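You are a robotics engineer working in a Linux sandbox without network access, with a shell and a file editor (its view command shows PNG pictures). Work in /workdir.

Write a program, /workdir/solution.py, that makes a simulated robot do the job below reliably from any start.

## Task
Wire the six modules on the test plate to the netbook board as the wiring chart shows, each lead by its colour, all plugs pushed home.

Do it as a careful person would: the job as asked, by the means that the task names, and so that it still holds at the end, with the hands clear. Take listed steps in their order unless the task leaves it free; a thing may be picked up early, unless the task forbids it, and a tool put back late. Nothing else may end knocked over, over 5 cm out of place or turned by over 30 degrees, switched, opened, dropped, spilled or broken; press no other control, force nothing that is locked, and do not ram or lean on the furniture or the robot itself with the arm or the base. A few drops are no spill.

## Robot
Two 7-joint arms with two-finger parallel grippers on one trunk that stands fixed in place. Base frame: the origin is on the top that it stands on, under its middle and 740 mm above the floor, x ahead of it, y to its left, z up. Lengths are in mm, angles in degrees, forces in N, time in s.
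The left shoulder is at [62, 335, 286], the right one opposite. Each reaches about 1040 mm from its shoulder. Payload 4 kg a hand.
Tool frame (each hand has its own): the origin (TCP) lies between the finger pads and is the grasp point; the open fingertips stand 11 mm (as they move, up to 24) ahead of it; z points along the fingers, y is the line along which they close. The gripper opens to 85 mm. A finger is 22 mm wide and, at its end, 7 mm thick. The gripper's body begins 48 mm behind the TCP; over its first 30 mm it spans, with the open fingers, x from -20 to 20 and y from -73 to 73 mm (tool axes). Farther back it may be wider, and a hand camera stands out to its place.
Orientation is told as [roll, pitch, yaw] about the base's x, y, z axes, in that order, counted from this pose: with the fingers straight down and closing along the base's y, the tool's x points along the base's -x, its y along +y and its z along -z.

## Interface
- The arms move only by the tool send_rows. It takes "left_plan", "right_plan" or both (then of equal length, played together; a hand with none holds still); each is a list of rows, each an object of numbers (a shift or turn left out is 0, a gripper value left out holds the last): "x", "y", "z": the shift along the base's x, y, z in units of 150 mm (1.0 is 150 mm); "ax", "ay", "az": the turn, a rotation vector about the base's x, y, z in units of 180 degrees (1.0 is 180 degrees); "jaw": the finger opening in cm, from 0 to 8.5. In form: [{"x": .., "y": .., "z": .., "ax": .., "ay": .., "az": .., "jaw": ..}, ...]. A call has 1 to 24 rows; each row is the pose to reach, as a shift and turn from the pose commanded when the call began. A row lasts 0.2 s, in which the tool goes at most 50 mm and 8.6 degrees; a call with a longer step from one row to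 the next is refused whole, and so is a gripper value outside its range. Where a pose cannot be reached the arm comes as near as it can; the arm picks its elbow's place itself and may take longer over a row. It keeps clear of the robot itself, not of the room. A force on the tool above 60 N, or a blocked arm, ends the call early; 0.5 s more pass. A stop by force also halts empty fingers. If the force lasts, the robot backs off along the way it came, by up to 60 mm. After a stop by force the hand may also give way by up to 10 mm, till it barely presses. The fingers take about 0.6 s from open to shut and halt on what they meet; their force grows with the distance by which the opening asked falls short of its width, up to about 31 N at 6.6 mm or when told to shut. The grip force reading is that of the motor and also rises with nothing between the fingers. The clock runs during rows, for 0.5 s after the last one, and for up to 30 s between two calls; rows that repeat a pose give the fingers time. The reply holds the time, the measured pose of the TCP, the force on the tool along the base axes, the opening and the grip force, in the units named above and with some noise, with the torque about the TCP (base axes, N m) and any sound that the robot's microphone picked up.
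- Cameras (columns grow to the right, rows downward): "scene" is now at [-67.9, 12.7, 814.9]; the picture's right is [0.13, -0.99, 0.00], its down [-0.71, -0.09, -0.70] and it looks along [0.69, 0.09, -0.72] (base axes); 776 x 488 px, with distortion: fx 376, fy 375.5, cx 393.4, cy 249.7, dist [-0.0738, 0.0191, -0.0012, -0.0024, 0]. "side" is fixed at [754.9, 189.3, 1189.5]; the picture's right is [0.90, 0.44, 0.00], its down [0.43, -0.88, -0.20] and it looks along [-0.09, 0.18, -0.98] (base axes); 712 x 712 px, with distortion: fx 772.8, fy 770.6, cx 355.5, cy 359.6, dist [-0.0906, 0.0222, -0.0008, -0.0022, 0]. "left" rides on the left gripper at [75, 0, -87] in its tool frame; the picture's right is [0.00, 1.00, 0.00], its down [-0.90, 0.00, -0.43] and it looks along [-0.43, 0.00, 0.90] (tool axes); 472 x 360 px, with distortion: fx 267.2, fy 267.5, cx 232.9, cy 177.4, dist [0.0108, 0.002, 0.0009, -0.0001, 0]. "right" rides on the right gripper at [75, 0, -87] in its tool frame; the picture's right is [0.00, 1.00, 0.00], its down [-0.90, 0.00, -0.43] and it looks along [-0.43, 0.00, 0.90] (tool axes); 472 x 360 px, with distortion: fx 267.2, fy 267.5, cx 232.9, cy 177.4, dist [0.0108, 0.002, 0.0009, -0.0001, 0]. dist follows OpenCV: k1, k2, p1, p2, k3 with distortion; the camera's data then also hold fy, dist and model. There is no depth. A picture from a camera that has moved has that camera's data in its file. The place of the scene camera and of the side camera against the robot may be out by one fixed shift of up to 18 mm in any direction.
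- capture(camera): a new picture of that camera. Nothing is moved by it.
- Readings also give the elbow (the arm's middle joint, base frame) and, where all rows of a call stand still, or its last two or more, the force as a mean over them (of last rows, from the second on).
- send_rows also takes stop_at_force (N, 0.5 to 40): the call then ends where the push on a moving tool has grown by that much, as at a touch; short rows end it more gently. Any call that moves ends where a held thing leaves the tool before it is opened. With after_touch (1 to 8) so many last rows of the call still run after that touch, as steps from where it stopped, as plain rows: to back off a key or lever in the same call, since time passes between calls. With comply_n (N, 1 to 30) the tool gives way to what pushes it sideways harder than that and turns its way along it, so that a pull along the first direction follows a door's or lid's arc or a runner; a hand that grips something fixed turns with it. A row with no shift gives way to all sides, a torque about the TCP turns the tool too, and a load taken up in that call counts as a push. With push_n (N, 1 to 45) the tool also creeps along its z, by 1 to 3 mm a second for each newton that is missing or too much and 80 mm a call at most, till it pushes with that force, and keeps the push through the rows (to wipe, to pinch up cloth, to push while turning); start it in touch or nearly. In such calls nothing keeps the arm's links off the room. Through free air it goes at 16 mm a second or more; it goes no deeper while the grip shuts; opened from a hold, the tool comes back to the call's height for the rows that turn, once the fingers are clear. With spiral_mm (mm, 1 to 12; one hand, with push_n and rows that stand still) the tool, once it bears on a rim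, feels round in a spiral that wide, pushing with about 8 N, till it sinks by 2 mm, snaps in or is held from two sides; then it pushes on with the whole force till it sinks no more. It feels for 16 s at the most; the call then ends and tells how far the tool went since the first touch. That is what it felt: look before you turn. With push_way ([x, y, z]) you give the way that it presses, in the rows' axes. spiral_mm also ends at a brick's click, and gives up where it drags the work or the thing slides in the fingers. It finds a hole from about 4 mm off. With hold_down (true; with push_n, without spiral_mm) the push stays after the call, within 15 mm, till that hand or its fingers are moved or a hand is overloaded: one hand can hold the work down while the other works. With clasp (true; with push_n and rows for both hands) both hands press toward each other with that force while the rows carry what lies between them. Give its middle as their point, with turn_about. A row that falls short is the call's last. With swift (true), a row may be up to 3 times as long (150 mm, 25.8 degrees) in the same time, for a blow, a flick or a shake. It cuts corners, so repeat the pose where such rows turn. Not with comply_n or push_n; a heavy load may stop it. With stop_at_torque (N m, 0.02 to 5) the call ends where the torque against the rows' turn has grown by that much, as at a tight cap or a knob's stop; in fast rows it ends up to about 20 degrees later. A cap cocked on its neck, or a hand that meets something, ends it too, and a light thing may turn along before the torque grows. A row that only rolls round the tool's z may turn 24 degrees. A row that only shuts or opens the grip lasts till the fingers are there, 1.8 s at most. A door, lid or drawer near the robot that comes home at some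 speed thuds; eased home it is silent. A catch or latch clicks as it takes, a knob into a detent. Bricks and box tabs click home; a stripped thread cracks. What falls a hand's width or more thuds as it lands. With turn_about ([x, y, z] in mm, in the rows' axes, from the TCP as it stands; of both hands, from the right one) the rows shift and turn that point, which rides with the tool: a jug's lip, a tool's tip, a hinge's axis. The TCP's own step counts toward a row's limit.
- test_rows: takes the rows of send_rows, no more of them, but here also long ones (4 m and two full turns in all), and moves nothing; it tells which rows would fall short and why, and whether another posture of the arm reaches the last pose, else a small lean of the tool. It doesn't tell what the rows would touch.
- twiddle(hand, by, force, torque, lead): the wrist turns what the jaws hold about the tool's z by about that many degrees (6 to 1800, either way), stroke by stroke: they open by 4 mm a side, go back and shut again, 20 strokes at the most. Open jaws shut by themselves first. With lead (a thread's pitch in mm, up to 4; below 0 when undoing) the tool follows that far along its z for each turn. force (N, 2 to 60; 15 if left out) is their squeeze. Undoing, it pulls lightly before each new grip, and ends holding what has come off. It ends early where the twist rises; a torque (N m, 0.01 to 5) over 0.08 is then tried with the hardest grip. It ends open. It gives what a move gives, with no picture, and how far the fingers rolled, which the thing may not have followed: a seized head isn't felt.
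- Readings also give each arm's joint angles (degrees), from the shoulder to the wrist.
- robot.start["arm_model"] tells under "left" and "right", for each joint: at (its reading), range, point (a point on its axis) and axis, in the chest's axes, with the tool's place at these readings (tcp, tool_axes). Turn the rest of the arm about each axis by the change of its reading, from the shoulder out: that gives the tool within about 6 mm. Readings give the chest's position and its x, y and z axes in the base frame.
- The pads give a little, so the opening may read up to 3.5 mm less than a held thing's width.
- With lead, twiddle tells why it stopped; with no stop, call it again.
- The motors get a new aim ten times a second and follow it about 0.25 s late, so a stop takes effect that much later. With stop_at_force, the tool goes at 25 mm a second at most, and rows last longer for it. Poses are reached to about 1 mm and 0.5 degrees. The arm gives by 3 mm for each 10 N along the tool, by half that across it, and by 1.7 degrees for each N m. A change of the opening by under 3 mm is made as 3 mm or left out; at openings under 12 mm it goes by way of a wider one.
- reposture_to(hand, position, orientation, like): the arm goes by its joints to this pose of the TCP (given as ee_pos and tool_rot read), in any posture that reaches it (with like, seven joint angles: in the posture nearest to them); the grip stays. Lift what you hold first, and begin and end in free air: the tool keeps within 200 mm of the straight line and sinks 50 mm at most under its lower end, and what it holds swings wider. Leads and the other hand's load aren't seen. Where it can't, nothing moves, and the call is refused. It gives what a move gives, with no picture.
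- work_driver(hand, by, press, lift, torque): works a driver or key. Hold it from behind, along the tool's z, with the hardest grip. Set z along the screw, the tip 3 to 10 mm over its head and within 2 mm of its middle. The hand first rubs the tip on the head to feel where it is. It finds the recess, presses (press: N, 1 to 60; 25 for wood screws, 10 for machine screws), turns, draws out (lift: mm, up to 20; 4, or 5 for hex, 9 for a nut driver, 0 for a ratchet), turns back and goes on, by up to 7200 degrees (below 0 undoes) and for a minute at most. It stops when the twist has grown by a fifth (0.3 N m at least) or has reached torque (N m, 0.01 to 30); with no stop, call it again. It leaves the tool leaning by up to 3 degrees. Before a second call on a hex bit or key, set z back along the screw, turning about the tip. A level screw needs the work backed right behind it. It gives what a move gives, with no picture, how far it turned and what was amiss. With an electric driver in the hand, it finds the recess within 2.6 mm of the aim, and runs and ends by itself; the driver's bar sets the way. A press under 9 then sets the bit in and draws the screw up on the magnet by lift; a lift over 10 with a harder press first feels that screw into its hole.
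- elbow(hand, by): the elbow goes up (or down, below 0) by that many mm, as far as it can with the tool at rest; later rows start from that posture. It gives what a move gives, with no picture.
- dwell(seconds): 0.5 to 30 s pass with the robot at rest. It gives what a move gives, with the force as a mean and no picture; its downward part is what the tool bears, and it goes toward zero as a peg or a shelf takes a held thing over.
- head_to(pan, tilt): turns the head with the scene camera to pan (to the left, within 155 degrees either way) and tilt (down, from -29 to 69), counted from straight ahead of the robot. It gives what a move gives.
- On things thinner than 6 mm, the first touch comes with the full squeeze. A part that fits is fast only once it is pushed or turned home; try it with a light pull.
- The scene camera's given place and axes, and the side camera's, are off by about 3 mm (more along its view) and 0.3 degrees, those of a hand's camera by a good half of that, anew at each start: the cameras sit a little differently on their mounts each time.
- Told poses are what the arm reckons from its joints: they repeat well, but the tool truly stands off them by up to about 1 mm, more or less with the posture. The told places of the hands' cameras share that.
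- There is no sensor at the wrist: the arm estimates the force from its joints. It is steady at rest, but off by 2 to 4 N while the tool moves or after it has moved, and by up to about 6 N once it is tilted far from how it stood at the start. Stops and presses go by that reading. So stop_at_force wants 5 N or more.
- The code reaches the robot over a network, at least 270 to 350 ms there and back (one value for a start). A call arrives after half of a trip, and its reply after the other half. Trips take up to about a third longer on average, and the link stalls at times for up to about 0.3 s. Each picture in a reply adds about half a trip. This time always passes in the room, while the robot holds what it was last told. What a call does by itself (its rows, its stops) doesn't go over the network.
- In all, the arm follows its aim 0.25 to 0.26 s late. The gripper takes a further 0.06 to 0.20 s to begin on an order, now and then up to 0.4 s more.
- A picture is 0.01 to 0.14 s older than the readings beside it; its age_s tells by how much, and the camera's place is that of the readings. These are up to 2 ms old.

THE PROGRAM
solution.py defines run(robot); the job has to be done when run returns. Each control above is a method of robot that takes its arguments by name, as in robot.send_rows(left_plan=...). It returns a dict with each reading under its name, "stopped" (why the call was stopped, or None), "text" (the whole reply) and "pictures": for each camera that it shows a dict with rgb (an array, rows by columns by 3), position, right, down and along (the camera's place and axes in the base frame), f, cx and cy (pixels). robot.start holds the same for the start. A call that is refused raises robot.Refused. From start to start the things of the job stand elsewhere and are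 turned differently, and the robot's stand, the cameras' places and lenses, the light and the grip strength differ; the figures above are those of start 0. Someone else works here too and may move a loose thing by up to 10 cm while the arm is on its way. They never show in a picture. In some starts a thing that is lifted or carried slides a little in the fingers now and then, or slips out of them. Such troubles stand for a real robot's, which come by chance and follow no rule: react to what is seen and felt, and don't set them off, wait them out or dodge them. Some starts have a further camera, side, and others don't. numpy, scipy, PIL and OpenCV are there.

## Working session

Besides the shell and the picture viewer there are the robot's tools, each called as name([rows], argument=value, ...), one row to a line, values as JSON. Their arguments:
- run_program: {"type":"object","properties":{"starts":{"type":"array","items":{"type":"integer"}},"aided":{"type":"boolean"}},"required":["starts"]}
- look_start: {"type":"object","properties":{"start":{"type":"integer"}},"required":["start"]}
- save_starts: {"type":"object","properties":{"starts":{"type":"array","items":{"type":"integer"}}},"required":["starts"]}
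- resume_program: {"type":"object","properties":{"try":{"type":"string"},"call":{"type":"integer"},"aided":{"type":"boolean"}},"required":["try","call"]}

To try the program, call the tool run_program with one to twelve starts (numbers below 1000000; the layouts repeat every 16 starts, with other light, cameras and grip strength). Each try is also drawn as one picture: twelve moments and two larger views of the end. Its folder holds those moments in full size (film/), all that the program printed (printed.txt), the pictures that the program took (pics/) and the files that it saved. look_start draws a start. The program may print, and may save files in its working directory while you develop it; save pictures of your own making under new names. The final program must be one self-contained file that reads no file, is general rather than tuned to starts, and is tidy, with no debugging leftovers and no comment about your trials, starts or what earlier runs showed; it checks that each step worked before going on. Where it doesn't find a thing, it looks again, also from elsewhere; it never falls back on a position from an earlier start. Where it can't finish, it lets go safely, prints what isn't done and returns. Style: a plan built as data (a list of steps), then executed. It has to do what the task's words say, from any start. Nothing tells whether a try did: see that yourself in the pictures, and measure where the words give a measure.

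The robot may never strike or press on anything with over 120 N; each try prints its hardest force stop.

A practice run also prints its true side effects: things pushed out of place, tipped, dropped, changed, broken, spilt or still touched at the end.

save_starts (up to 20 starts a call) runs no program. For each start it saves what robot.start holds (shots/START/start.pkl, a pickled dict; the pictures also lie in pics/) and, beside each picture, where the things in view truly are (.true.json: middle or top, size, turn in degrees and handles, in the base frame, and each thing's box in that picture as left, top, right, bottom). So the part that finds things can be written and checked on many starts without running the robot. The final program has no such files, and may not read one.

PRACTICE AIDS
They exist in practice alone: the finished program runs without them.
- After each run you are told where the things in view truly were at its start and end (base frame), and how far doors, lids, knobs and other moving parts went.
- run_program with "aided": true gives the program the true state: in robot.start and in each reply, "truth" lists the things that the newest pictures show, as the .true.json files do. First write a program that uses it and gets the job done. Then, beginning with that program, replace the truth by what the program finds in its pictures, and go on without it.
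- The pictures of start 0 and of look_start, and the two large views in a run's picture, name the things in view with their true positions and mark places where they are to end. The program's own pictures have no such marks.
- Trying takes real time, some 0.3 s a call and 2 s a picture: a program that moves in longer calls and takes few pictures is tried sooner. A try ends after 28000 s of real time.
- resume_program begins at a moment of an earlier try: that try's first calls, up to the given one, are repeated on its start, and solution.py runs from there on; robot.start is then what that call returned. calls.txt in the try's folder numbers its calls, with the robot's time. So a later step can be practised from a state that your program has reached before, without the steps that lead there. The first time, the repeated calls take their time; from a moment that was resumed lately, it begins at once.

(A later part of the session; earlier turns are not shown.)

```bash
cd /workdir && ls && wc -l src/*.py && cat src/a_base.py
```

```text
base0.py
build.sh
dbg.py
dev.py
e1.py
e2.py
e3.py
e4.py
exp0.py
fake.py
k1.py
k2.py
k3.py
k4.py
k5.py
k6.py
kin0.py
layouts.pkl
lib.py
m1.py
m2.py
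m3.py
m4.py
m5.py
pics
runs
sd.py
sh.py
shots
sim.py
solution.py
src
start0
t1.py
t2.py
tools.py
v
why.py
  106 src/a_base.py
  314 src/b_see.py
  352 src/c_arm.py
  126 src/d_job.py
  256 src/e_job.py
 1154 total
"""Wire the six modules of the test plate to the netbook board, as the wiring chart shows.

The left arm does the work. It finds the plate, reads the chart, and then, lead by lead, picks
one plug up with the fingers slanted along it, lays the other end on a free part of the bench,
pushes the first plug home, and does the same with the second.

Lengths are in mm and angles in degrees. Unless said otherwise, places are in the plate's frame:
the origin is on the bench under the plate's middle, x runs from CAMERA to FAN, y toward the chart.
"""
from collections import namedtuple
from itertools import permutations, product

import cv2
import numpy as np
from scipy.optimize import least_squares
from scipy.spatial.transform import Rotation

# ---------------------------------------------------------------- the parts

Socket = namedtuple("Socket", "x y kind")
MODULES = {
    "CAMERA": Socket(-100, 72, "flat"), "FAN": Socket(100, 72, "barrel"),
    "SPEAKER": Socket(-100, 0, "jack"), "DRIVE": Socket(100, 0, "flat"),
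    "TOUCHPAD": Socket(-100, -72, "flat"), "CHARGER": Socket(100, -72, "barrel"),
}
BOARD = {
    "A": Socket(-32, 58, "barrel"), "B": Socket(32, 58, "barrel"),
    "C": Socket(-32, 0, "flat"), "D": Socket(32, 0, "flat"),
    "E": Socket(-32, -58, "jack"), "F": Socket(32, -58, "flat"),
}
SOCKETS = {**MODULES, **BOARD}
SOCKET_TOP = 30.4
PLATE_HALF = (170, 115)
BENCH = (-385, 415, -205, 500)      # the free top round the plate: left, right, front, back

Shape = namedtuple("Shape", "wide thick tip bevel")
SHAPES = {"flat": Shape(17, 9, 9, 0.8), "barrel": Shape(11, 11, 10, 2.0), "jack": Shape(11, 11, 14, 2.0)}
BODY, RELIEF, CABLE = 26, 10, 215   # lengths of a plug's body, of its strain relief and of a cable
SEATED = 42.0                       # height of the body's middle when a plug is home

HUES = {"red": 0, "orange": 23, "yellow": 47, "green": 137, "blue": 222}
COLOURS = list(HUES) + ["white"]

CHART_SIZE, CHART_LEAN = (420, 300), 60
CHART_SCALE, CHART_MIDDLE = 1.1, 130    # the chart draws the sockets to this scale, this far up

UP = np.array([0.0, 0.0, 1.0])
TOOL_DOWN = np.diag([-1.0, 1.0, -1.0])
CAMERA_PLACE = np.array([75.0, 0.0, -87.0])
CAMERA_AXIS = np.array([-0.431, 0.0, 0.902])


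class Trouble(Exception):
    """A step did not work out."""


# ---------------------------------------------------------------- geometry

def turn(axis, degrees):
    c, s = np.cos(np.radians(degrees)), np.sin(np.radians(degrees))
    if axis == "x":
        return np.array([[1, 0, 0], [0, c, -s], [0, s, c]])
    if axis == "y":
        return np.array([[c, 0, s], [0, 1, 0], [-s, 0, c]])
    return np.array([[c, -s, 0], [s, c, 0], [0, 0, 1]])


def way(heading):
    return turn("z", heading)[:, 0]


def bearing(vector):
    return np.degrees(np.arctan2(vector[1], vector[0]))


def wrap(degrees):
    return (degrees + 180) % 360 - 180


def norm(vector):
    return np.linalg.norm(vector, axis=-1)


def mouth(name):
    return np.array([SOCKETS[name].x, SOCKETS[name].y, SOCKET_TOP])


class Frame:
    """A frame that stands in the robot's base frame."""

    def __init__(self, origin=(0, 0, 0), axes=np.eye(3)):
        self.origin, self.axes = np.array(origin, float), np.array(axes)

    def inside(self, place, axes):
        return (np.asarray(place, float) - self.origin) @ self.axes, self.axes.T @ axes

    def moved(self, shift, axes):
        return Frame(self.origin + self.axes @ shift, self.axes @ axes)


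class Plug(namedtuple("Plug", "middle heading pitch roll")):
    """A loose plug: its body's middle, where its tip points, how far that dips, and its roll."""

    @property
    def axes(self):
        return turn("z", self.heading) @ turn("y", self.pitch) @ turn("x", self.roll)
```

```bash
cd /workdir && cat src/c_arm.py
```

```text
# ---------------------------------------------------------------- the arm

class Pose(namedtuple("Pose", "place heading lean")):
    """A pose of the tool. Its camera is on the side opposite the heading; lean tips the fingers to the heading."""

    @property
    def axes(self):
        return turn("z", self.heading) @ turn("y", -self.lean) @ TOOL_DOWN

    @classmethod
    def putting(cls, point, place, heading, lean):
        """The pose that has a point of the tool at a place."""
        return cls(place - cls(None, heading, lean).axes @ point, heading, lean)

    @classmethod
    def viewing(cls, target, distance, heading, lean, rise=0):
        """The pose whose camera sees the target so many degrees above the picture's middle."""
        return cls.putting(CAMERA_PLACE + distance * turn("y", rise) @ CAMERA_AXIS, target, heading, lean)

    def at(self, point):
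        return self.place + point @ self.axes.T

    def shifted(self, shift):
        return self._replace(place=self.place + shift)


def between(poses, step, turn_step):
    """The poses along a path after its first, no farther apart than the steps."""
    for a, b in zip(poses, poses[1:]):
        swing = np.hypot(b.heading - a.heading, b.lean - a.lean)
        count = int(np.ceil(max(norm(b.place - a.place) / step, swing / turn_step, 1e-6)))
        for share in np.arange(1, count + 1) / count:
            yield Pose(*(x + (y - x) * share for x, y in zip(a, b)))


Posture = namedtuple("Posture", "wrist elbow margin")      # margin: by how many mm the pose is in reach
SWING_BEST, SWING_RANGE = 18, (-6, 48)                      # the elbow's swing from the top toward the front


class Chain:
    """The arm's joints, in the base frame and in radians."""

    def __init__(self, start):
        model, chest = start["arm_model"]["left"], np.array(start["chest position"])
        self.zero, self.range = np.radians(model["at"]), np.radians(model["range"])
        self.points, self.tcp = model["point"] + chest, model["tcp"] + chest
        self.axes = model["axis"] / norm(np.array(model["axis"]))[:, None]
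        self.tool = Rotation.from_matrix(np.transpose(model["tool_axes"])).as_matrix()

    def forward(self, angles):
        """The tool's place and axes, and each joint's place and axis."""
        swings = Rotation.from_rotvec(self.axes * (angles - self.zero)[:, None]).as_matrix()
        total, shift, points, axes = np.eye(3), np.zeros(3), [], []
        for point, axis, swing in zip(self.points, self.axes, swings):
            points.append(total @ point + shift)
            axes.append(total @ axis)
            total = total @ swing
            shift = points[-1] - total @ point
        return total @ self.tcp + shift, total @ self.tool, np.array(points), np.array(axes)

    def step(self, angles, place, axes, elbow=None):
        """The angles at a pose near by, reached as the robot does it: by the least motion of the joints."""
        for _ in range(3 if elbow is None else 40):
            tcp, tool, points, hinges = self.forward(angles)
            error = np.append((place - tcp) / 300, Rotation.from_matrix(axes @ tool.T).as_rotvec())
            slopes = np.hstack([np.cross(hinges, tcp - points) / 300, hinges])
            if elbow is not None:
                error = np.append(error, (elbow - points[3]) / 1500)
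                slopes = np.hstack([slopes, np.cross(hinges, points[3] - points) * (np.arange(7) < 3)[:, None] / 1500])
            change = np.linalg.solve(slopes @ slopes.T + 1e-3 * np.eye(7), slopes @ error)
            angles = np.clip(angles + change / max(1, abs(change).max() / 0.3), *self.range.T)
        return angles


class Arm:
    """The left arm, commanded and read in the plate's frame."""

    def __init__(self, robot):
        self.robot, self.mount, self.jaw = robot, np.zeros(6), 85
        self.chain = Chain(robot.start)
        shoulder, elbow, wrist = self.chain.points[1::2]
        self.links = norm(elbow - shoulder), norm(wrist - elbow), norm(self.chain.tcp - wrist)
        self.reply = robot.start
        self.aim = self.told()
        self.use_frame(Frame())

    def told(self):
        angles = Rotation.from_euler("xyz", self.reply["left_tool_rot"], degrees=True)
        return np.array(self.reply["left_ee_pos"], float), angles.as_matrix() @ TOOL_DOWN

    def use_frame(self, frame):
        self.frame = frame
        self.shoulder = frame.inside(self.chain.points[1], np.eye(3))[0]
        self.pose = self.as_pose(*self.aim)

    def as_pose(self, place, axes):
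        place, axes = self.frame.inside(place, axes)
        heading = bearing(axes[:, 1]) - 90
        lean = np.degrees(np.arctan2(axes[:, 2] @ way(heading), -axes[2, 2]))
        return self.unwound(Pose(place, heading, lean))

    def unwound(self, pose):
        """The pose with its heading counted as the last joint must turn: never past camera-to-shoulder."""
        stop = bearing(pose.place - self.shoulder)
        return pose._replace(heading=stop + (pose.heading - stop) % 360)

    def posture(self, pose):
        """The posture for a pose with the elbow at its highest."""
        upper, fore, hand = self.links
        fingers = pose.axes[:, 2]
        wrist = pose.place - hand * fingers
        span = norm(wrist - self.shoulder)
        out = (wrist - self.shoulder) / span
        along = np.clip((upper ** 2 - fore ** 2 + span ** 2) / (2 * span), -upper, upper)
        up = UP - out * out[2]
        elbow = self.shoulder + along * out + np.sqrt(upper ** 2 - along ** 2) * up / norm(up)
        bend = np.degrees(np.arccos(np.clip((wrist - elbow) @ fingers / norm(wrist - elbow), -1, 1)))
        twist = pose.heading - bearing(pose.place - self.shoulder)
        margin = min(upper + fore - 12 - span, span - 262, 4 * (113 - bend), 4 * (min(twist, 360 - twist) - 12))
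        return Posture(wrist, elbow, margin)

    def swing(self, angles):
        """The wrist, the elbow, its swing toward the front, and where it is best kept."""
        shoulder, elbow, wrist = self.chain.forward(angles)[2][1::2]
        out = (wrist - shoulder) / norm(wrist - shoulder)
        up, upper = UP - out * out[2], elbow - shoulder
        swing = np.degrees(np.arctan2(np.cross(up, upper) @ out, up @ upper))
        return wrist, elbow, swing, shoulder + Rotation.from_rotvec(out * (SWING_BEST - swing), degrees=True).apply(upper)

    def foresee(self, path):
        """The postures along a path from here; None stands where the elbow has to be brought back first."""
        angles, last = np.radians(self.reply["left_joint angles"]), self.pose
        for pose in path:
            ahead = self.chain.step(angles, *self.in_base(pose))
            if not SWING_RANGE[0] < self.swing(ahead)[2] < SWING_RANGE[1]:
                angles = self.chain.step(angles, *self.in_base(last), elbow=self.swing(angles)[3])
                ahead = self.chain.step(angles, *self.in_base(pose))
                yield last, None
            angles, last = ahead, pose
            wrist, elbow = self.frame.inside(self.swing(angles)[:2], np.eye(3))[0]
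            play = np.degrees(abs(angles[:, None] - self.chain.range).min())
            yield pose, Posture(wrist, elbow, min(self.posture(pose).margin, 4 * (play - 2)))

    def tidy(self, afresh=False):
        """Swings the elbow back to its best place; afresh, it also unwinds the wrist."""
        now = np.radians(self.reply["left_joint angles"])
        start = np.radians([0, 35, 20, 70, -10, 80, 150 - self.pose.heading]) if afresh else now
        angles = self.chain.step(start, *self.aim, elbow=self.swing(now)[3])
        if np.degrees(abs(angles - now)).max() > 10:
            place, axes = self.aim
            turned = Rotation.from_matrix(axes @ TOOL_DOWN).as_euler("xyz", degrees=True)
            self.reply = self.robot.reposture_to(hand="left", position=place.tolist(), orientation=turned.tolist(),
                                                 like=np.degrees(angles).tolist())

    def steer(self, poses, speed=200, jaw=None):
        """Moves through the poses, and stops on the way where the elbow would stray."""
        leg = []
        for pose, posture in list(self.foresee(list(between([self.pose, *poses], speed / 5.01, min(speed / 23, 7.9))))):
            if posture:
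                leg.append(pose)
                continue
            if leg:
                self.go(*leg, speed=speed, jaw=jaw)
            self.tidy()
            leg = []
        self.go(*leg, speed=speed, jaw=jaw)

    @property
    def actual(self):
        return self.as_pose(*self.told())

    @property
    def force(self):
        return np.array(self.reply["left_wrist_force"]) @ self.frame.axes

    @property
    def gap(self):
        return self.reply["left_finger_gap"]

    def heard(self, sound):
        return any(line.startswith("heard") and sound in line for line in self.reply["text"].splitlines())

    def in_base(self, pose):
        moved = self.frame.moved(pose.place, pose.axes)
        return moved.origin, moved.axes

    def rows(self, poses):
        rows = []
        for place, axes in map(self.in_base, poses):
            swing = Rotation.from_matrix(axes @ self.aim[1].T).as_rotvec(degrees=True)
            values = [*(place - self.aim[0]) / 150, *swing / 180, self.jaw / 10]
            rows.append(dict(zip(("x", "y", "z", "ax", "ay", "az", "jaw"), map(float, values))))
        return rows

    def can_follow(self, poses):
        """Whether the robot itself finds a path in reach."""
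        for coarseness in (1, 1.5, 2.5, 4):
            path = list(between([self.pose, *poses], 80 * coarseness, 25 * coarseness))
            if len(path) <= 24:
                return "short" not in self.robot.test_rows(left_plan=self.rows(path))["text"]
        return False

    def go(self, *poses, speed=200, jaw=None, rest=1, slack=10):
        """Moves through the poses at so many mm a second, and waits so many rows at the last."""
        self.jaw = self.jaw if jaw is None else jaw
        path = list(between([self.pose, *(poses or [self.pose])], speed / 5, min(speed / 22, 8)))
        path += path[-1:] * rest
        for part in np.array_split(np.arange(len(path)), -(-len(path) // 24)):
            self.reply = self.robot.send_rows(left_plan=self.rows([path[index] for index in part]))
            self.pose = path[part[-1]]
            self.aim = self.in_base(self.pose)
            place, axes = self.told()
            askew = np.degrees(Rotation.from_matrix(axes @ self.aim[1].T).magnitude())
            fell_short = "out of reach" in self.reply["text"]
            if self.reply["stopped"] or fell_short or norm(place - self.aim[0]) > slack or askew > 5:
                self.aim = self.told()
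                self.pose = self.actual
                raise Trouble(self.reply["stopped"] or "the arm fell short")

    def settle(self, pose, point):
        """Goes to a pose close by and trims it till a point of the tool is in its place."""
        self.go(pose, speed=60, rest=2)
        for _ in range(3):
            error = pose.at(point) - self.placed(point)
            if norm(error) < 0.35:
                break
            self.go(self.pose.shifted(error), speed=60, rest=2)

    def placed(self, point):
        """Where a point of the tool is, by the readings."""
        place, axes = self.frame.inside(*self.told())
        return place + axes @ point

    def look(self):
        return View(self.robot.capture(camera="left")["pictures"]["left"], self.frame, self.mount)


def finger_end(jaw):
    """How far the fingertips stand ahead of the TCP; they swing back as they open."""
    return np.sqrt(57 ** 2 - (jaw / 2 - 6) ** 2) - 33


def hand_boxes(jaw):
    """The hand as rounded boxes in the tool's frame, mirrored in y: x, y and z ranges and a radius."""
    side, end = jaw / 2, finger_end(jaw)
    return np.array([
        (-11, 11, side, side + 7, end - 38, end, 0),                    # pad
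        (-7, 7, side + 7, side + 14, end - 38, end - 4, 0),             # finger
        (-10, 10, side + 4, side + 26, -40, end - 42, 4),               # finger joint
        (-14, 14, 0, 56 + side / 4, -88, -50, 6),                       # knuckles
        (-12, 12, 0, 14, -150, -118, 26),                               # gripper body
        (0, 0, 0, 0, -320, -190, 48),                                   # wrist
        (30, 62, 0, 35, -172, -138, 12),                                # wrist housing
        (35, 68, 0, 4, -122, -108, 3),                                  # camera stalk
        (75, 87, 0, 1, -106, -94, 13),                                  # camera
    ], float)


def clearance(pose, jaw, balls):
    """The least distance between the hand and some balls (rows of x, y, z and radius)."""
    local = (balls[:, :3] - pose.place) @ pose.axes
    near = (abs(local[:, :2]) < 150).all(1) & (local[:, 2] < 80)
    if not near.any():
        return 50.0
    local, boxes = local[near], hand_boxes(jaw)[:, None]
    local[:, 1] = abs(local[:, 1])
    beyond = np.maximum(boxes[..., 0:6:2] - local, local - boxes[..., 1:6:2])
    distance = norm(np.maximum(beyond, 0)) + np.minimum(beyond.max(-1), 0) - boxes[..., 6] - balls[near, 3]
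    return min(distance.min(), 50.0)


# ---------------------------------------------------------------- the room

def balls_at(points, radius):
    points = np.reshape(points, (-1, 3))
    return np.column_stack([points, np.full(len(points), radius)])


def seated_plug(name):
    return np.array([(*mouth(name) + UP * height, radius) for height, radius in ((8, 8), (17, 8), (26, 4), (33, 3))])


def arch(a, b):
    """The rough course of a cable between two seated plugs."""
    a, b = (mouth(name) * [1, 1, 0] + UP * (SEATED + BODY / 2 + RELIEF) for name in (a, b))
    angle = np.linspace(0, np.pi, 21)[:, None]
    rise = 0.42 * np.sqrt(CABLE ** 2 - norm(b - a) ** 2)
    return a + (b - a) * (1 - np.cos(angle)) / 2 + UP * rise * np.sin(angle) ** 0.8


class Room:
    """What the hand has to keep clear of."""

    def __init__(self):
        self.chart, self.wiring, self.seated = None, {}, set()
        self.lying = {}
        fixed = [balls_at(level_grid(mouth(name), 7, 7, SOCKET_TOP - 4), 4) for name in SOCKETS]
        fixed += [balls_at(level_grid((1.36 * x, y), 18, 9, 24), 5) for x, y, _ in MODULES.values()]
        plate = level_grid((0, 0), np.subtract(PLATE_HALF, 3), 4, 5)
        fixed += [balls_at(edge, 3.5) for edge in (plate[0], plate[-1], plate[:, 0], plate[:, -1])]
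        fixed.append(balls_at(level_grid((BENCH[0] - 150, 0), (144, 140), 12, 32), 8))
        self.fixed = np.vstack(fixed)

    def chart_gap(self, points):
        """How far points are from the chart and its stand."""
        if self.chart is None:
            return np.full(len(points), np.inf)
        x, y, z = ((points - [*self.chart[:2], 0]) @ turn("z", self.chart[2])).T
        lean = np.radians(CHART_LEAN)
        beyond = np.array([abs(x) - CHART_SIZE[0] / 2, z * np.cos(lean) - y * np.sin(lean),
                           z - CHART_SIZE[1] * np.sin(lean), y - CHART_SIZE[1] * np.cos(lean) - 30]).T
        return norm(np.maximum(beyond, 0)) + np.minimum(beyond.max(1), 0)

    def hard(self):
        return np.vstack([self.fixed, *map(seated_plug, self.seated)])

    def cables(self):
        arches = [balls_at(arch(*pair), 2) for pair in self.wiring.values() if self.seated >= set(pair)]
        return np.vstack([np.zeros((0, 4)), *arches])

    def loose(self, but=None):
        return np.vstack([np.zeros((0, 4))] + [balls for colour, balls in self.lying.items() if colour != but])

    def free(self, points):
        """Which points are over the bare bench."""
        x, y = points[..., 0], points[..., 1]
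        on_bench = (x > BENCH[0]) & (x < BENCH[1] - 6) & (y > BENCH[2]) & (y < BENCH[3])
        off_plate = (abs(x) > PLATE_HALF[0]) | (abs(y) > PLATE_HALF[1])
        return on_bench & off_plate & (self.chart_gap(points.reshape(-1, 3)).reshape(x.shape) > 3)

    def gap_at(self, points, colour):
        """How much bare bench is round some points, up to 30 mm."""
        x, y = points[:, 0], points[:, 1]
        gaps = [x - BENCH[0], BENCH[1] - x, y - BENCH[2], self.chart_gap(points),
                np.maximum(abs(x) - PLATE_HALF[0], abs(y) - PLATE_HALF[1])]
        others = self.loose(but=colour)
        gaps += list(norm(others[:, None, :2] - points[:, :2]) - others[:, 3:] - 12)
        return min(np.min(gaps), 30)

    def room_for(self, pose, jaw, posture, shoulder):
        """The arm's margin to the chart and the walls."""
        wrist, elbow, _ = posture
        boxes = hand_boxes(jaw)
        corners = np.array([(*corner, box[6]) for box in boxes for side in (1, -1)
                            for corner in product(box[0:2], [side * box[3]], box[4:6])])
        limbs = np.vstack([np.linspace(pose.at(-190 * UP), wrist, 4), np.linspace(wrist, elbow, 6)])
        balls = np.vstack([np.column_stack([pose.at(corners[:, :3]), corners[:, 3]]), balls_at(limbs, 50),
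                           balls_at(np.linspace(elbow, shoulder, 8)[:-2], 75)])
        gaps = np.min([self.chart_gap(balls[:, :3]), BENCH[1] + 12 - balls[:, 0], BENCH[3] + 12 - balls[:, 1]], 0)
        return (gaps - balls[:, 3]).min()
```

```bash
cd /workdir && cat src/d_job.py
```

```text
# ---------------------------------------------------------------- choosing how

Grip = namedtuple("Grip", "pose jaw slant middle width tip")    # middle, tip: the plug's, in the tool's frame
Entry = namedtuple("Entry", "socket heading")
Lay = namedtuple("Lay", "entry trail overshoot")
FINGER_LOW = 1.2                                                # how far the fingers stay off the bench
FIRST_SLANT, SLANTS = 32, (32, 38, 45)
LAY_PATH = ((180, 182), (172, 155), (145, 110), (100, 75), (0, 52))     # the held tip: out from the socket, and up


def plug_axis(slant):
    """A held plug's axis in the tool's frame; it slants from the fingers toward the camera."""
    return turn("y", slant) @ UP


def grip_for(plug, kind, slant, skew=0, play=14):
    """The grip that has the fingers' lower corners beside a plug, turned off its line by skew."""
    width = SHAPES[kind].thick if abs(plug.roll) > 45 else SHAPES[kind].wide
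    square = Pose(None, plug.heading + 180, slant + plug.pitch - 90)
    corner = plug.middle + (9.5 - 22 * np.sin(np.radians(slant))) * plug.axes[:, 0]
    corner[2] = max(FINGER_LOW, corner[2] - 6)
    square = Pose.putting([-11, 0, 24], corner, *square[1:])
    middle = (plug.middle - square.place) @ square.axes
    return Grip(Pose.putting(middle, plug.middle, square.heading + skew, square.lean), width + play + abs(skew) / 2.5,
                slant, middle, width, middle + plug_axis(slant) * (BODY / 2 + SHAPES[kind].tip))


def lying(place, heading, kind):
    return Plug(place * [1, 1, 0] + UP * SHAPES[kind].thick / 2, heading, 0, 0)


def best(options):
    """The cheapest of some pairs of cost and choice; its cost is infinite if there is none."""
    return min(options, key=lambda option: option[0], default=(np.inf, None))


class Planner:
    """Weighs grips, ways into a socket and places for the free end against the room as it is."""

    def __init__(self, arm, room, colour):
        self.arm, self.room, self.colour = arm, room, colour
        self.kind = SOCKETS[room.wiring[colour][0]].kind
        self.hard, self.cables, self.loose = room.hard(), room.cables(), room.loose(but=colour)

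    def upright(self, grip, tip, heading):
        """The pose that has the held plug upright with its tip at a place."""
        return self.arm.unwound(Pose.putting(grip.tip, tip, heading, grip.slant))

    def cost(self, poses, jaw, hard):
        """Infinite for poses out of reach or in touch with something hard; else more, the tighter they are."""
        postures = [self.arm.posture(pose) for pose in poses]
        reach = min(posture.margin for posture in postures)
        if reach < 5:
            return np.inf
        gap = min(min(clearance(pose, jaw, hard), self.room.room_for(pose, jaw, posture, self.arm.shoulder) - 8)
                  for pose, posture in zip(poses, postures))
        brush = max(10 - min(clearance(pose, jaw, self.cables) for pose in poses), 0)
        return np.inf if gap < 1 else max(25 - reach, 0) / 10 + max(8 - gap, 0) / 3 + brush / 10

    def grip(self, plug, slant, hard):
        options = []
        for skew in (0, 10, -10, 20, -20, 30, -30):
            for play in (14, 8):
                grip = grip_for(plug, self.kind, slant, skew, play)
                grip = grip._replace(pose=self.arm.unwound(grip.pose))
                crowding = sum(max(1 - clearance(grip.pose, jaw, self.loose), 0) for jaw in (grip.jaw, grip.width))
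                cost = self.cost([grip.pose, grip.pose.shifted(UP * 60)], grip.jaw, hard)
                options.append((cost + (skew / 14) ** 2 + (play < 10) + 2 * crowding, grip))
                if not crowding:
                    break
        return best(options)

    def entries(self, socket, grip, hard):
        """The headings with which a held plug can go into a socket, with their costs."""
        headings = range(0, 360, 15)
        if self.kind == "flat":
            headings = (90, 270) if grip.width == SHAPES["flat"].wide else (0, 180)
        hard = hard[norm(hard[:, :2] - mouth(socket)[:2]) > 14]
        for heading in headings:
            poses = [self.upright(grip, mouth(socket) + UP * height, heading) for height in (-SHAPES[self.kind].tip, 50)]
            yield self.cost(poses, grip.width + 10, hard), Entry(socket, heading)

    def second(self, plug, socket, hard):
        """The best grip on a plug together with the way into its socket."""
        options = []
        for slant in SLANTS:
            grip_cost, grip = self.grip(plug, slant, hard)
            if grip_cost < np.inf:
                cost, entry = best(
                    (cost + abs(self.upright(grip, mouth(socket), entry.heading).heading - grip.pose.heading) / 200, entry)
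                    for cost, entry in self.entries(socket, grip, hard))
                options.append((grip_cost + cost, (grip, entry)))
        return best(options)

    def lay_path(self, grip, lay):
        foot = mouth(lay.entry.socket) * [1, 1, 0]
        return [self.upright(grip, foot + way(lay.trail) * (out - lay.overshoot) + UP * up, lay.entry.heading)
                for out, up in LAY_PATH]

    def lay(self, grip):
        """Which socket to fill first, and where to trail the other end so that it can be picked up."""
        options, pair = [], self.room.wiring[self.colour]
        for first, second in (pair, pair[::-1]):
            entries = [option for option in self.entries(first, grip, self.hard) if option[0] < np.inf]
            foot, hard = mouth(first) * [1, 1, 0], np.vstack([self.hard, seated_plug(first)])
            for trail in range(0, 360, 10):
                course = foot + np.outer(np.arange(20, 150, 10), way(trail))
                tall = np.vstack([self.cables, self.hard[self.hard[:, 2] > 45], [(1e3, 0, 0, 0)]])
                crossing = max(25 - norm(tall[:, None, :2] - course[:, :2]).min(), 0) / 5
                lays = []
                for overshoot in (0, 35):
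                    space = self.room.gap_at(foot + np.outer(np.arange(170, 236, 13) - overshoot, way(trail)), self.colour)
                    for cost, entry in entries if space > 2 else []:
                        twist = abs(wrap(trail - entry.heading)) / (40 if self.kind == "flat" else 60)
                        if twist <= 1:
                            lay = Lay(entry, trail, overshoot)
                            cost += self.cost(self.lay_path(grip, lay)[::2], grip.width, self.hard)
                            lays.append((cost + crossing + twist ** 2 + max(20 - space, 0) / 6, lay))
                cost, lay = best(lays)
                if cost < np.inf:
                    plug = lying(foot + way(trail) * (192 - lay.overshoot / 2.5), trail, self.kind)
                    options.append((cost + self.second(plug, second, hard)[0], lay))
        self.options = sorted(options, key=lambda option: option[0])
        return best(options)
```

```bash
cd /workdir && cat src/e_job.py
```

```text
# ---------------------------------------------------------------- the work

SEARCH = ((0, 0), (2, 0), (-2, 0), (4, 0), (-4, 0), (0, 2), (0, -2))     # where the tip is tried, off the socket's middle


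class Job:
    def __init__(self, robot):
        self.robot, self.arm, self.room = robot, Arm(robot), Room()

    def kind(self, colour):
        return SOCKETS[self.room.wiring[colour][0]].kind

    def planner(self, colour):
        return Planner(self.arm, self.room, colour)

    # -- moving

    def passable(self, poses, jaw, spare=8):
        """Whether a path is in reach and no nearer to anything than the spare, or than its ends are."""
        hard, cables = self.room.hard(), self.room.cables()

        def margins(pose, posture):
            return np.array([posture.margin + spare, self.room.room_for(pose, jaw, posture, self.arm.shoulder),
                             clearance(pose, jaw, hard), clearance(pose, jaw, cables)])

        ends = [margins(pose, self.arm.posture(pose)) for pose in (self.arm.pose, poses[-1])]
        least = np.minimum(np.min(ends, 0) - [1, 2, 1, 15], spare)
        steps = self.arm.foresee(between([self.arm.pose, *poses], 25, 7))
        return all((margins(pose, posture) >= least).all() if posture else pose.place[2] > 110 for pose, posture in steps)

    def first_passable(self, paths, jaw):
        for path in paths:
            if self.passable(path, jaw) and self.arm.can_follow(path):
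                return path
        raise Trouble("no clear way")

    def routes(self, target, floor):
        """Paths to a pose that cross no lower than floor, the shortest first."""
        start, target = self.arm.pose, self.arm.unwound(target)

        def raised(pose, height):
            for inward in (1, 0.85, 0.7, 0.5):
                above = pose._replace(place=np.append(pose.place[:2] * inward, max(height, pose.place[2])))
                if self.arm.posture(above).margin > 5:
                    break
            return above

        if norm(target.place - start.place) < 120 or floor <= min(start.place[2], target.place[2]):
            yield [target]
        for height in (floor, floor + 60):
            first, last = raised(start, height), raised(target, height)
            yield [first, last, target]
            for hub in ((first.place + last.place) / 2, (-60, 0, height), (-180, 0, height)):
                hub = np.array(hub, float)
                yield [first, first._replace(place=hub), last._replace(place=hub), last, target]
                for lean in (-10, 15):
                    upright = [pose._replace(place=hub, lean=lean) for pose in (first, last)]
                    yield [first, *upright, last, target]
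                    yield [first, first._replace(place=hub), *upright, last._replace(place=hub), last, target]

    def travel(self, target, jaw=None, floor=190, speed=200):
        arm = self.arm
        *high, target = self.first_passable(self.routes(target, floor), arm.jaw if jaw is None else jaw)
        if high:
            arm.steer(high, speed, jaw)
            if abs(arm.swing(np.radians(arm.reply["left_joint angles"]))[2] - SWING_BEST) > 14:
                arm.tidy()
        arm.steer([target], speed, jaw)

    def recentre(self):
        self.travel(Pose(np.array([-30, 0, 260]), 225, 0))
        self.arm.tidy(afresh=True)

    def view_from(self, pose):
        self.travel(pose, jaw=85)
        return self.arm.look()

    # -- finding things

    def find_plate(self):
        arm = self.arm
        scene = View(self.robot.start["pictures"]["scene"], arm.frame, on_hand=False)
        place, heading = find_board(scene, (550, 0), (550, 900))
        arm.use_frame(Frame(place, turn("z", heading)))
        arm.go(arm.pose.shifted(UP * max(320 - arm.pose.place[2], 0)))
        arm.go(arm.unwound(Pose(np.array([-30, 20, 320]), 270, -10)))
        place, heading = find_board(arm.look(), (0, 0), 250)
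        arm.use_frame(arm.frame.moved(place, turn("z", heading)))

    def read_chart(self):
        self.arm.go(Pose(np.array([-60, 85, 275]), 270, -58))
        self.room.chart, self.room.wiring = read_chart(self.arm.look())
        self.recentre()

    def calibrate(self):
        middle = UP * SOCKET_TOP
        views = [self.view_from(Pose.viewing(middle + [x, 0, 0], 235, heading, lean, 12))
                 for x, heading, lean in ((-50, 270, -15), (50, 270, 5), (0, 270, 30), (0, 180, -15), (-30, 90, 0), (0, 180, 15))]
        frame, self.arm.mount = register(views, self.arm.frame)
        self.arm.use_frame(frame)

    def note_leads(self, view, middle, half):
        """Notes where leads lie on the bare bench."""
        grid = level_grid(middle, half, 1, 3)
        rgb, seen = view.sample(grid), view.shows(grid) & self.room.free(grid)
        for colour in COLOURS:
            if self.room.seated & set(self.room.wiring[colour]):
                self.room.lying.pop(colour, None)
                continue
            there = ((colour_share(rgb, colour) > 0.6) & seen).astype(np.uint8)
            _, labels, stats, _ = cv2.connectedComponentsWithStats(there)
            there &= (stats[:, cv2.CC_STAT_AREA] > 120)[labels]
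            depth = cv2.distanceTransform(there, cv2.DIST_L2, 3)
            ridge = (depth > 0) & (depth >= cv2.dilate(depth, np.ones((3, 3))))
            radius = np.where(depth[ridge] > 4.5, depth[ridge] - 0.7, 1.8)
            balls = np.column_stack([grid[ridge][:, :2], np.minimum(radius, 4), radius])[::2]
            old = self.room.lying.get(colour, np.zeros((0, 4)))
            unseen = ~(view.shows(old[:, :3]) & (abs(old[:, :2] - middle[:2]) < half).all(1))
            self.room.lying[colour] = np.vstack([old[unseen], balls])

    def survey(self, side, colour):
        """Looks over the bench on one side of the plate; gives the plugs of a colour that lie there."""
        middle = np.array([285 * side, 45, 0])
        view = self.view_from(Pose.viewing(middle, 350, 180, -20 if side > 0 else -10, 15))
        self.note_leads(view, middle, (135, 250))
        return spot_plugs([view], colour, self.kind(colour), middle, (135, 250), [5], self.room.free)

    def look_near(self, place, colour):
        outward = bearing(place) + 180
        view = self.view_from(Pose.viewing(place, 290, np.clip(self.arm.unwound(Pose(place, outward, 0)).heading, 40, 270), -20, 10))
        self.note_leads(view, place, 130)
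        return spot_plugs([view], colour, self.kind(colour), place, 130, [5], self.room.free)

    def measure(self, plug, colour, grip):
        """A plug's pose from two close views, or None if it is not there."""
        kind = self.kind(colour)
        middle = Pose.viewing(plug.middle, 200, grip.pose.heading, grip.pose.lean, -2)
        views = [self.view_from(middle.shifted(side * way(plug.heading + 90))) for side in (35, -35)]
        self.note_leads(views[1], plug.middle, 60)
        found = spot_plugs(views, colour, kind, plug.middle, 50, (4, 8, 13, 19, 26), lambda grid: 1)
        if not found:
            return None
        guess = min(found, key=lambda other: norm(other.middle - plug.middle))
        fits = [fit_plug(views, colour, kind, guess._replace(roll=roll)) for roll in ((0, 90) if kind == "flat" else (0,))]
        plug, misfit = min(fits, key=lambda fit: fit[1])
        print("   fit", colour, plug.middle.round(1), np.round(plug[1:], 1), round(misfit, 3))
        rest = (SHAPES[kind].wide if abs(plug.roll) > 45 else SHAPES[kind].thick) / 2
        if abs(plug.middle[2] - rest) < 3.5 and abs(plug.pitch) < 12:
            plug = plug._replace(middle=plug.middle * [1, 1, 0] + UP * rest, pitch=0)
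        return plug

    # -- picking a plug up

    def grasp(self, grip):
        self.travel(grip.pose.shifted(UP * 30), jaw=grip.jaw, floor=0, speed=120)
        self.arm.go(grip.pose.shifted(UP * 4), speed=70)
        self.arm.settle(grip.pose, grip.middle)
        self.arm.go(jaw=0, rest=4)
        if abs(self.arm.gap - grip.width) > 2:
            raise Trouble("the plug is not in the fingers")

    # -- putting a plug in

    def press(self, grip, most):
        """Pushes the held plug down till it snaps in or stalls; tells whether it snapped and how far it sank under load."""
        arm = self.arm
        idle, touched, load, log = arm.force[2], None, 0, []
        while load < most and arm.placed(grip.tip)[2] > SOCKET_TOP - 22:
            arm.go(arm.pose.shifted(-UP * 2.5), speed=25, slack=40)
            height, load = arm.placed(grip.tip)[2], arm.force[2] - idle
            log.append(f"{SOCKET_TOP - height:.1f}/{load:.0f}")
            if touched is None and load > 3:
                touched = height
            if arm.heard("snap") or (load > 14 and most < 35 and touched - height < 1):
                break
        snapped = arm.heard("snap")
        print("   push", *log, arm.force.round(), arm.placed(grip.tip)[:2].round(1), snapped)
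        arm.go(arm.actual, speed=40, slack=40)
        return snapped or arm.heard("snap"), (touched or height) - height

    def insert(self, grip, colour, entry):
        arm, plan = self.arm, self.planner(colour)
        for ahead, aside in SEARCH:
            aim = mouth(entry.socket) + ahead * way(entry.heading) + aside * way(entry.heading + 90)
            arm.settle(plan.upright(grip, aim + UP * 7, entry.heading), grip.tip)
            self.note("hover", colour, grip)
            home, sunk = self.press(grip, 26)
            if not home and sunk > 2.5:
                arm.go(jaw=grip.width + 10, rest=3)
                arm.settle(plan.upright(grip, mouth(entry.socket) + UP * (arm.placed(grip.tip)[2] - SOCKET_TOP + 1), entry.heading), grip.tip)
                arm.go(jaw=0, rest=4)
                home, _ = self.press(grip, 45)
            if home:
                break
            arm.go(arm.pose.shifted(UP * 8), speed=40)
        else:
            raise Trouble("no snap")
        self.room.seated.add(entry.socket)
        arm.go(jaw=grip.width + 10, rest=3)
        arm.go(arm.pose.shifted(-70 * arm.pose.axes[:, 2]), speed=70)

    def first_end(self, colour):
        arm = self.arm
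        self.recentre()
        side = np.sign(self.room.lying[colour][:, 0].mean())
        plugs = self.survey(side, colour)
        plan = self.planner(colour)
        cost, (plug, grip) = best((cost, (plug, grip)) for plug in plugs for cost, grip in [plan.grip(plug, FIRST_SLANT, plan.hard)])
        plug = self.measure(plug, colour, grip)
        plan = self.planner(colour)
        cost, grip = plan.grip(plug, FIRST_SLANT, plan.hard)
        cost2, lay = plan.lay(grip)
        print("   grip", round(cost, 1), "skew", round(wrap(grip.pose.heading - plug.heading - 180)), "lay", round(cost2, 1), lay)
        self.grasp(grip)
        self.note("picked", colour, grip)
        arm.go(arm.pose.shifted(UP * 50 - way(plug.heading) * 15), speed=100)
        here = arm.pose
        lifts = ([Pose(np.append((here.place - 100 * way(plug.heading))[:2] * inward, 270), here.heading + share * (190 - here.heading), here.lean)]
                 for inward in (1, 0.85, 0.7) for share in (0, 0.4, 0.8))
        arm.steer(self.first_passable(lifts, 0), speed=150)
        path = plan.lay_path(grip, lay)
        self.travel(path[0].shifted(UP * 25), floor=340 if self.room.seated else 280)
        arm.go(path[0], speed=80, rest=5)
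        arm.go(*path[1:], speed=80)
        self.insert(grip, colour, lay.entry)
        return mouth(lay.entry.socket) * [1, 1, 0] + way(lay.trail) * 185

    def second_end(self, colour, place):
        arm = self.arm
        first, socket = sorted(self.room.wiring[colour], key=lambda name: name not in self.room.seated)
        plugs = self.look_near(place, colour)
        plug = min(plugs, key=lambda plug: norm(plug.middle - place))
        plan = self.planner(colour)
        cost, (grip, entry) = plan.second(plug, socket, plan.hard)
        plug = self.measure(plug, colour, grip)
        cost, (grip, entry) = plan.second(plug, socket, plan.hard)
        print("   grip", round(cost, 1), "skew", round(wrap(grip.pose.heading - plug.heading - 180)), "slant", grip.slant, entry)
        self.grasp(grip)
        self.note("picked", colour, grip)
        foot, across = mouth(first) * [1, 1, 0], mouth(socket) - mouth(first)
        out = (plug.middle - foot) * [1, 1, 0] / norm((plug.middle - foot)[:2])
        arm.go(arm.pose.shifted(UP * 50 - out * 25), speed=80)

        def tip_at(share):
            return foot + share * across + UP * min(20 + np.sqrt(180 ** 2 - norm(share * across) ** 2), 170)

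        over = plan.upright(grip, tip_at(1), entry.heading)
        paths = ([Pose.putting(grip.middle, foot + 70 * out + UP * 170, arm.pose.heading, lean),
                  Pose.putting(grip.middle, foot + 0.25 * across + UP * 185, over.heading, lean),
                  plan.upright(grip, tip_at(0.7), entry.heading), over] for lean in (-10, 10, -30))
        arm.steer(self.first_passable(paths, 0), speed=130)
        self.note("over", colour, grip, "side")
        arm.go(plan.upright(grip, mouth(socket) + UP * 20, entry.heading), speed=80)
        self.insert(grip, colour, entry)
```

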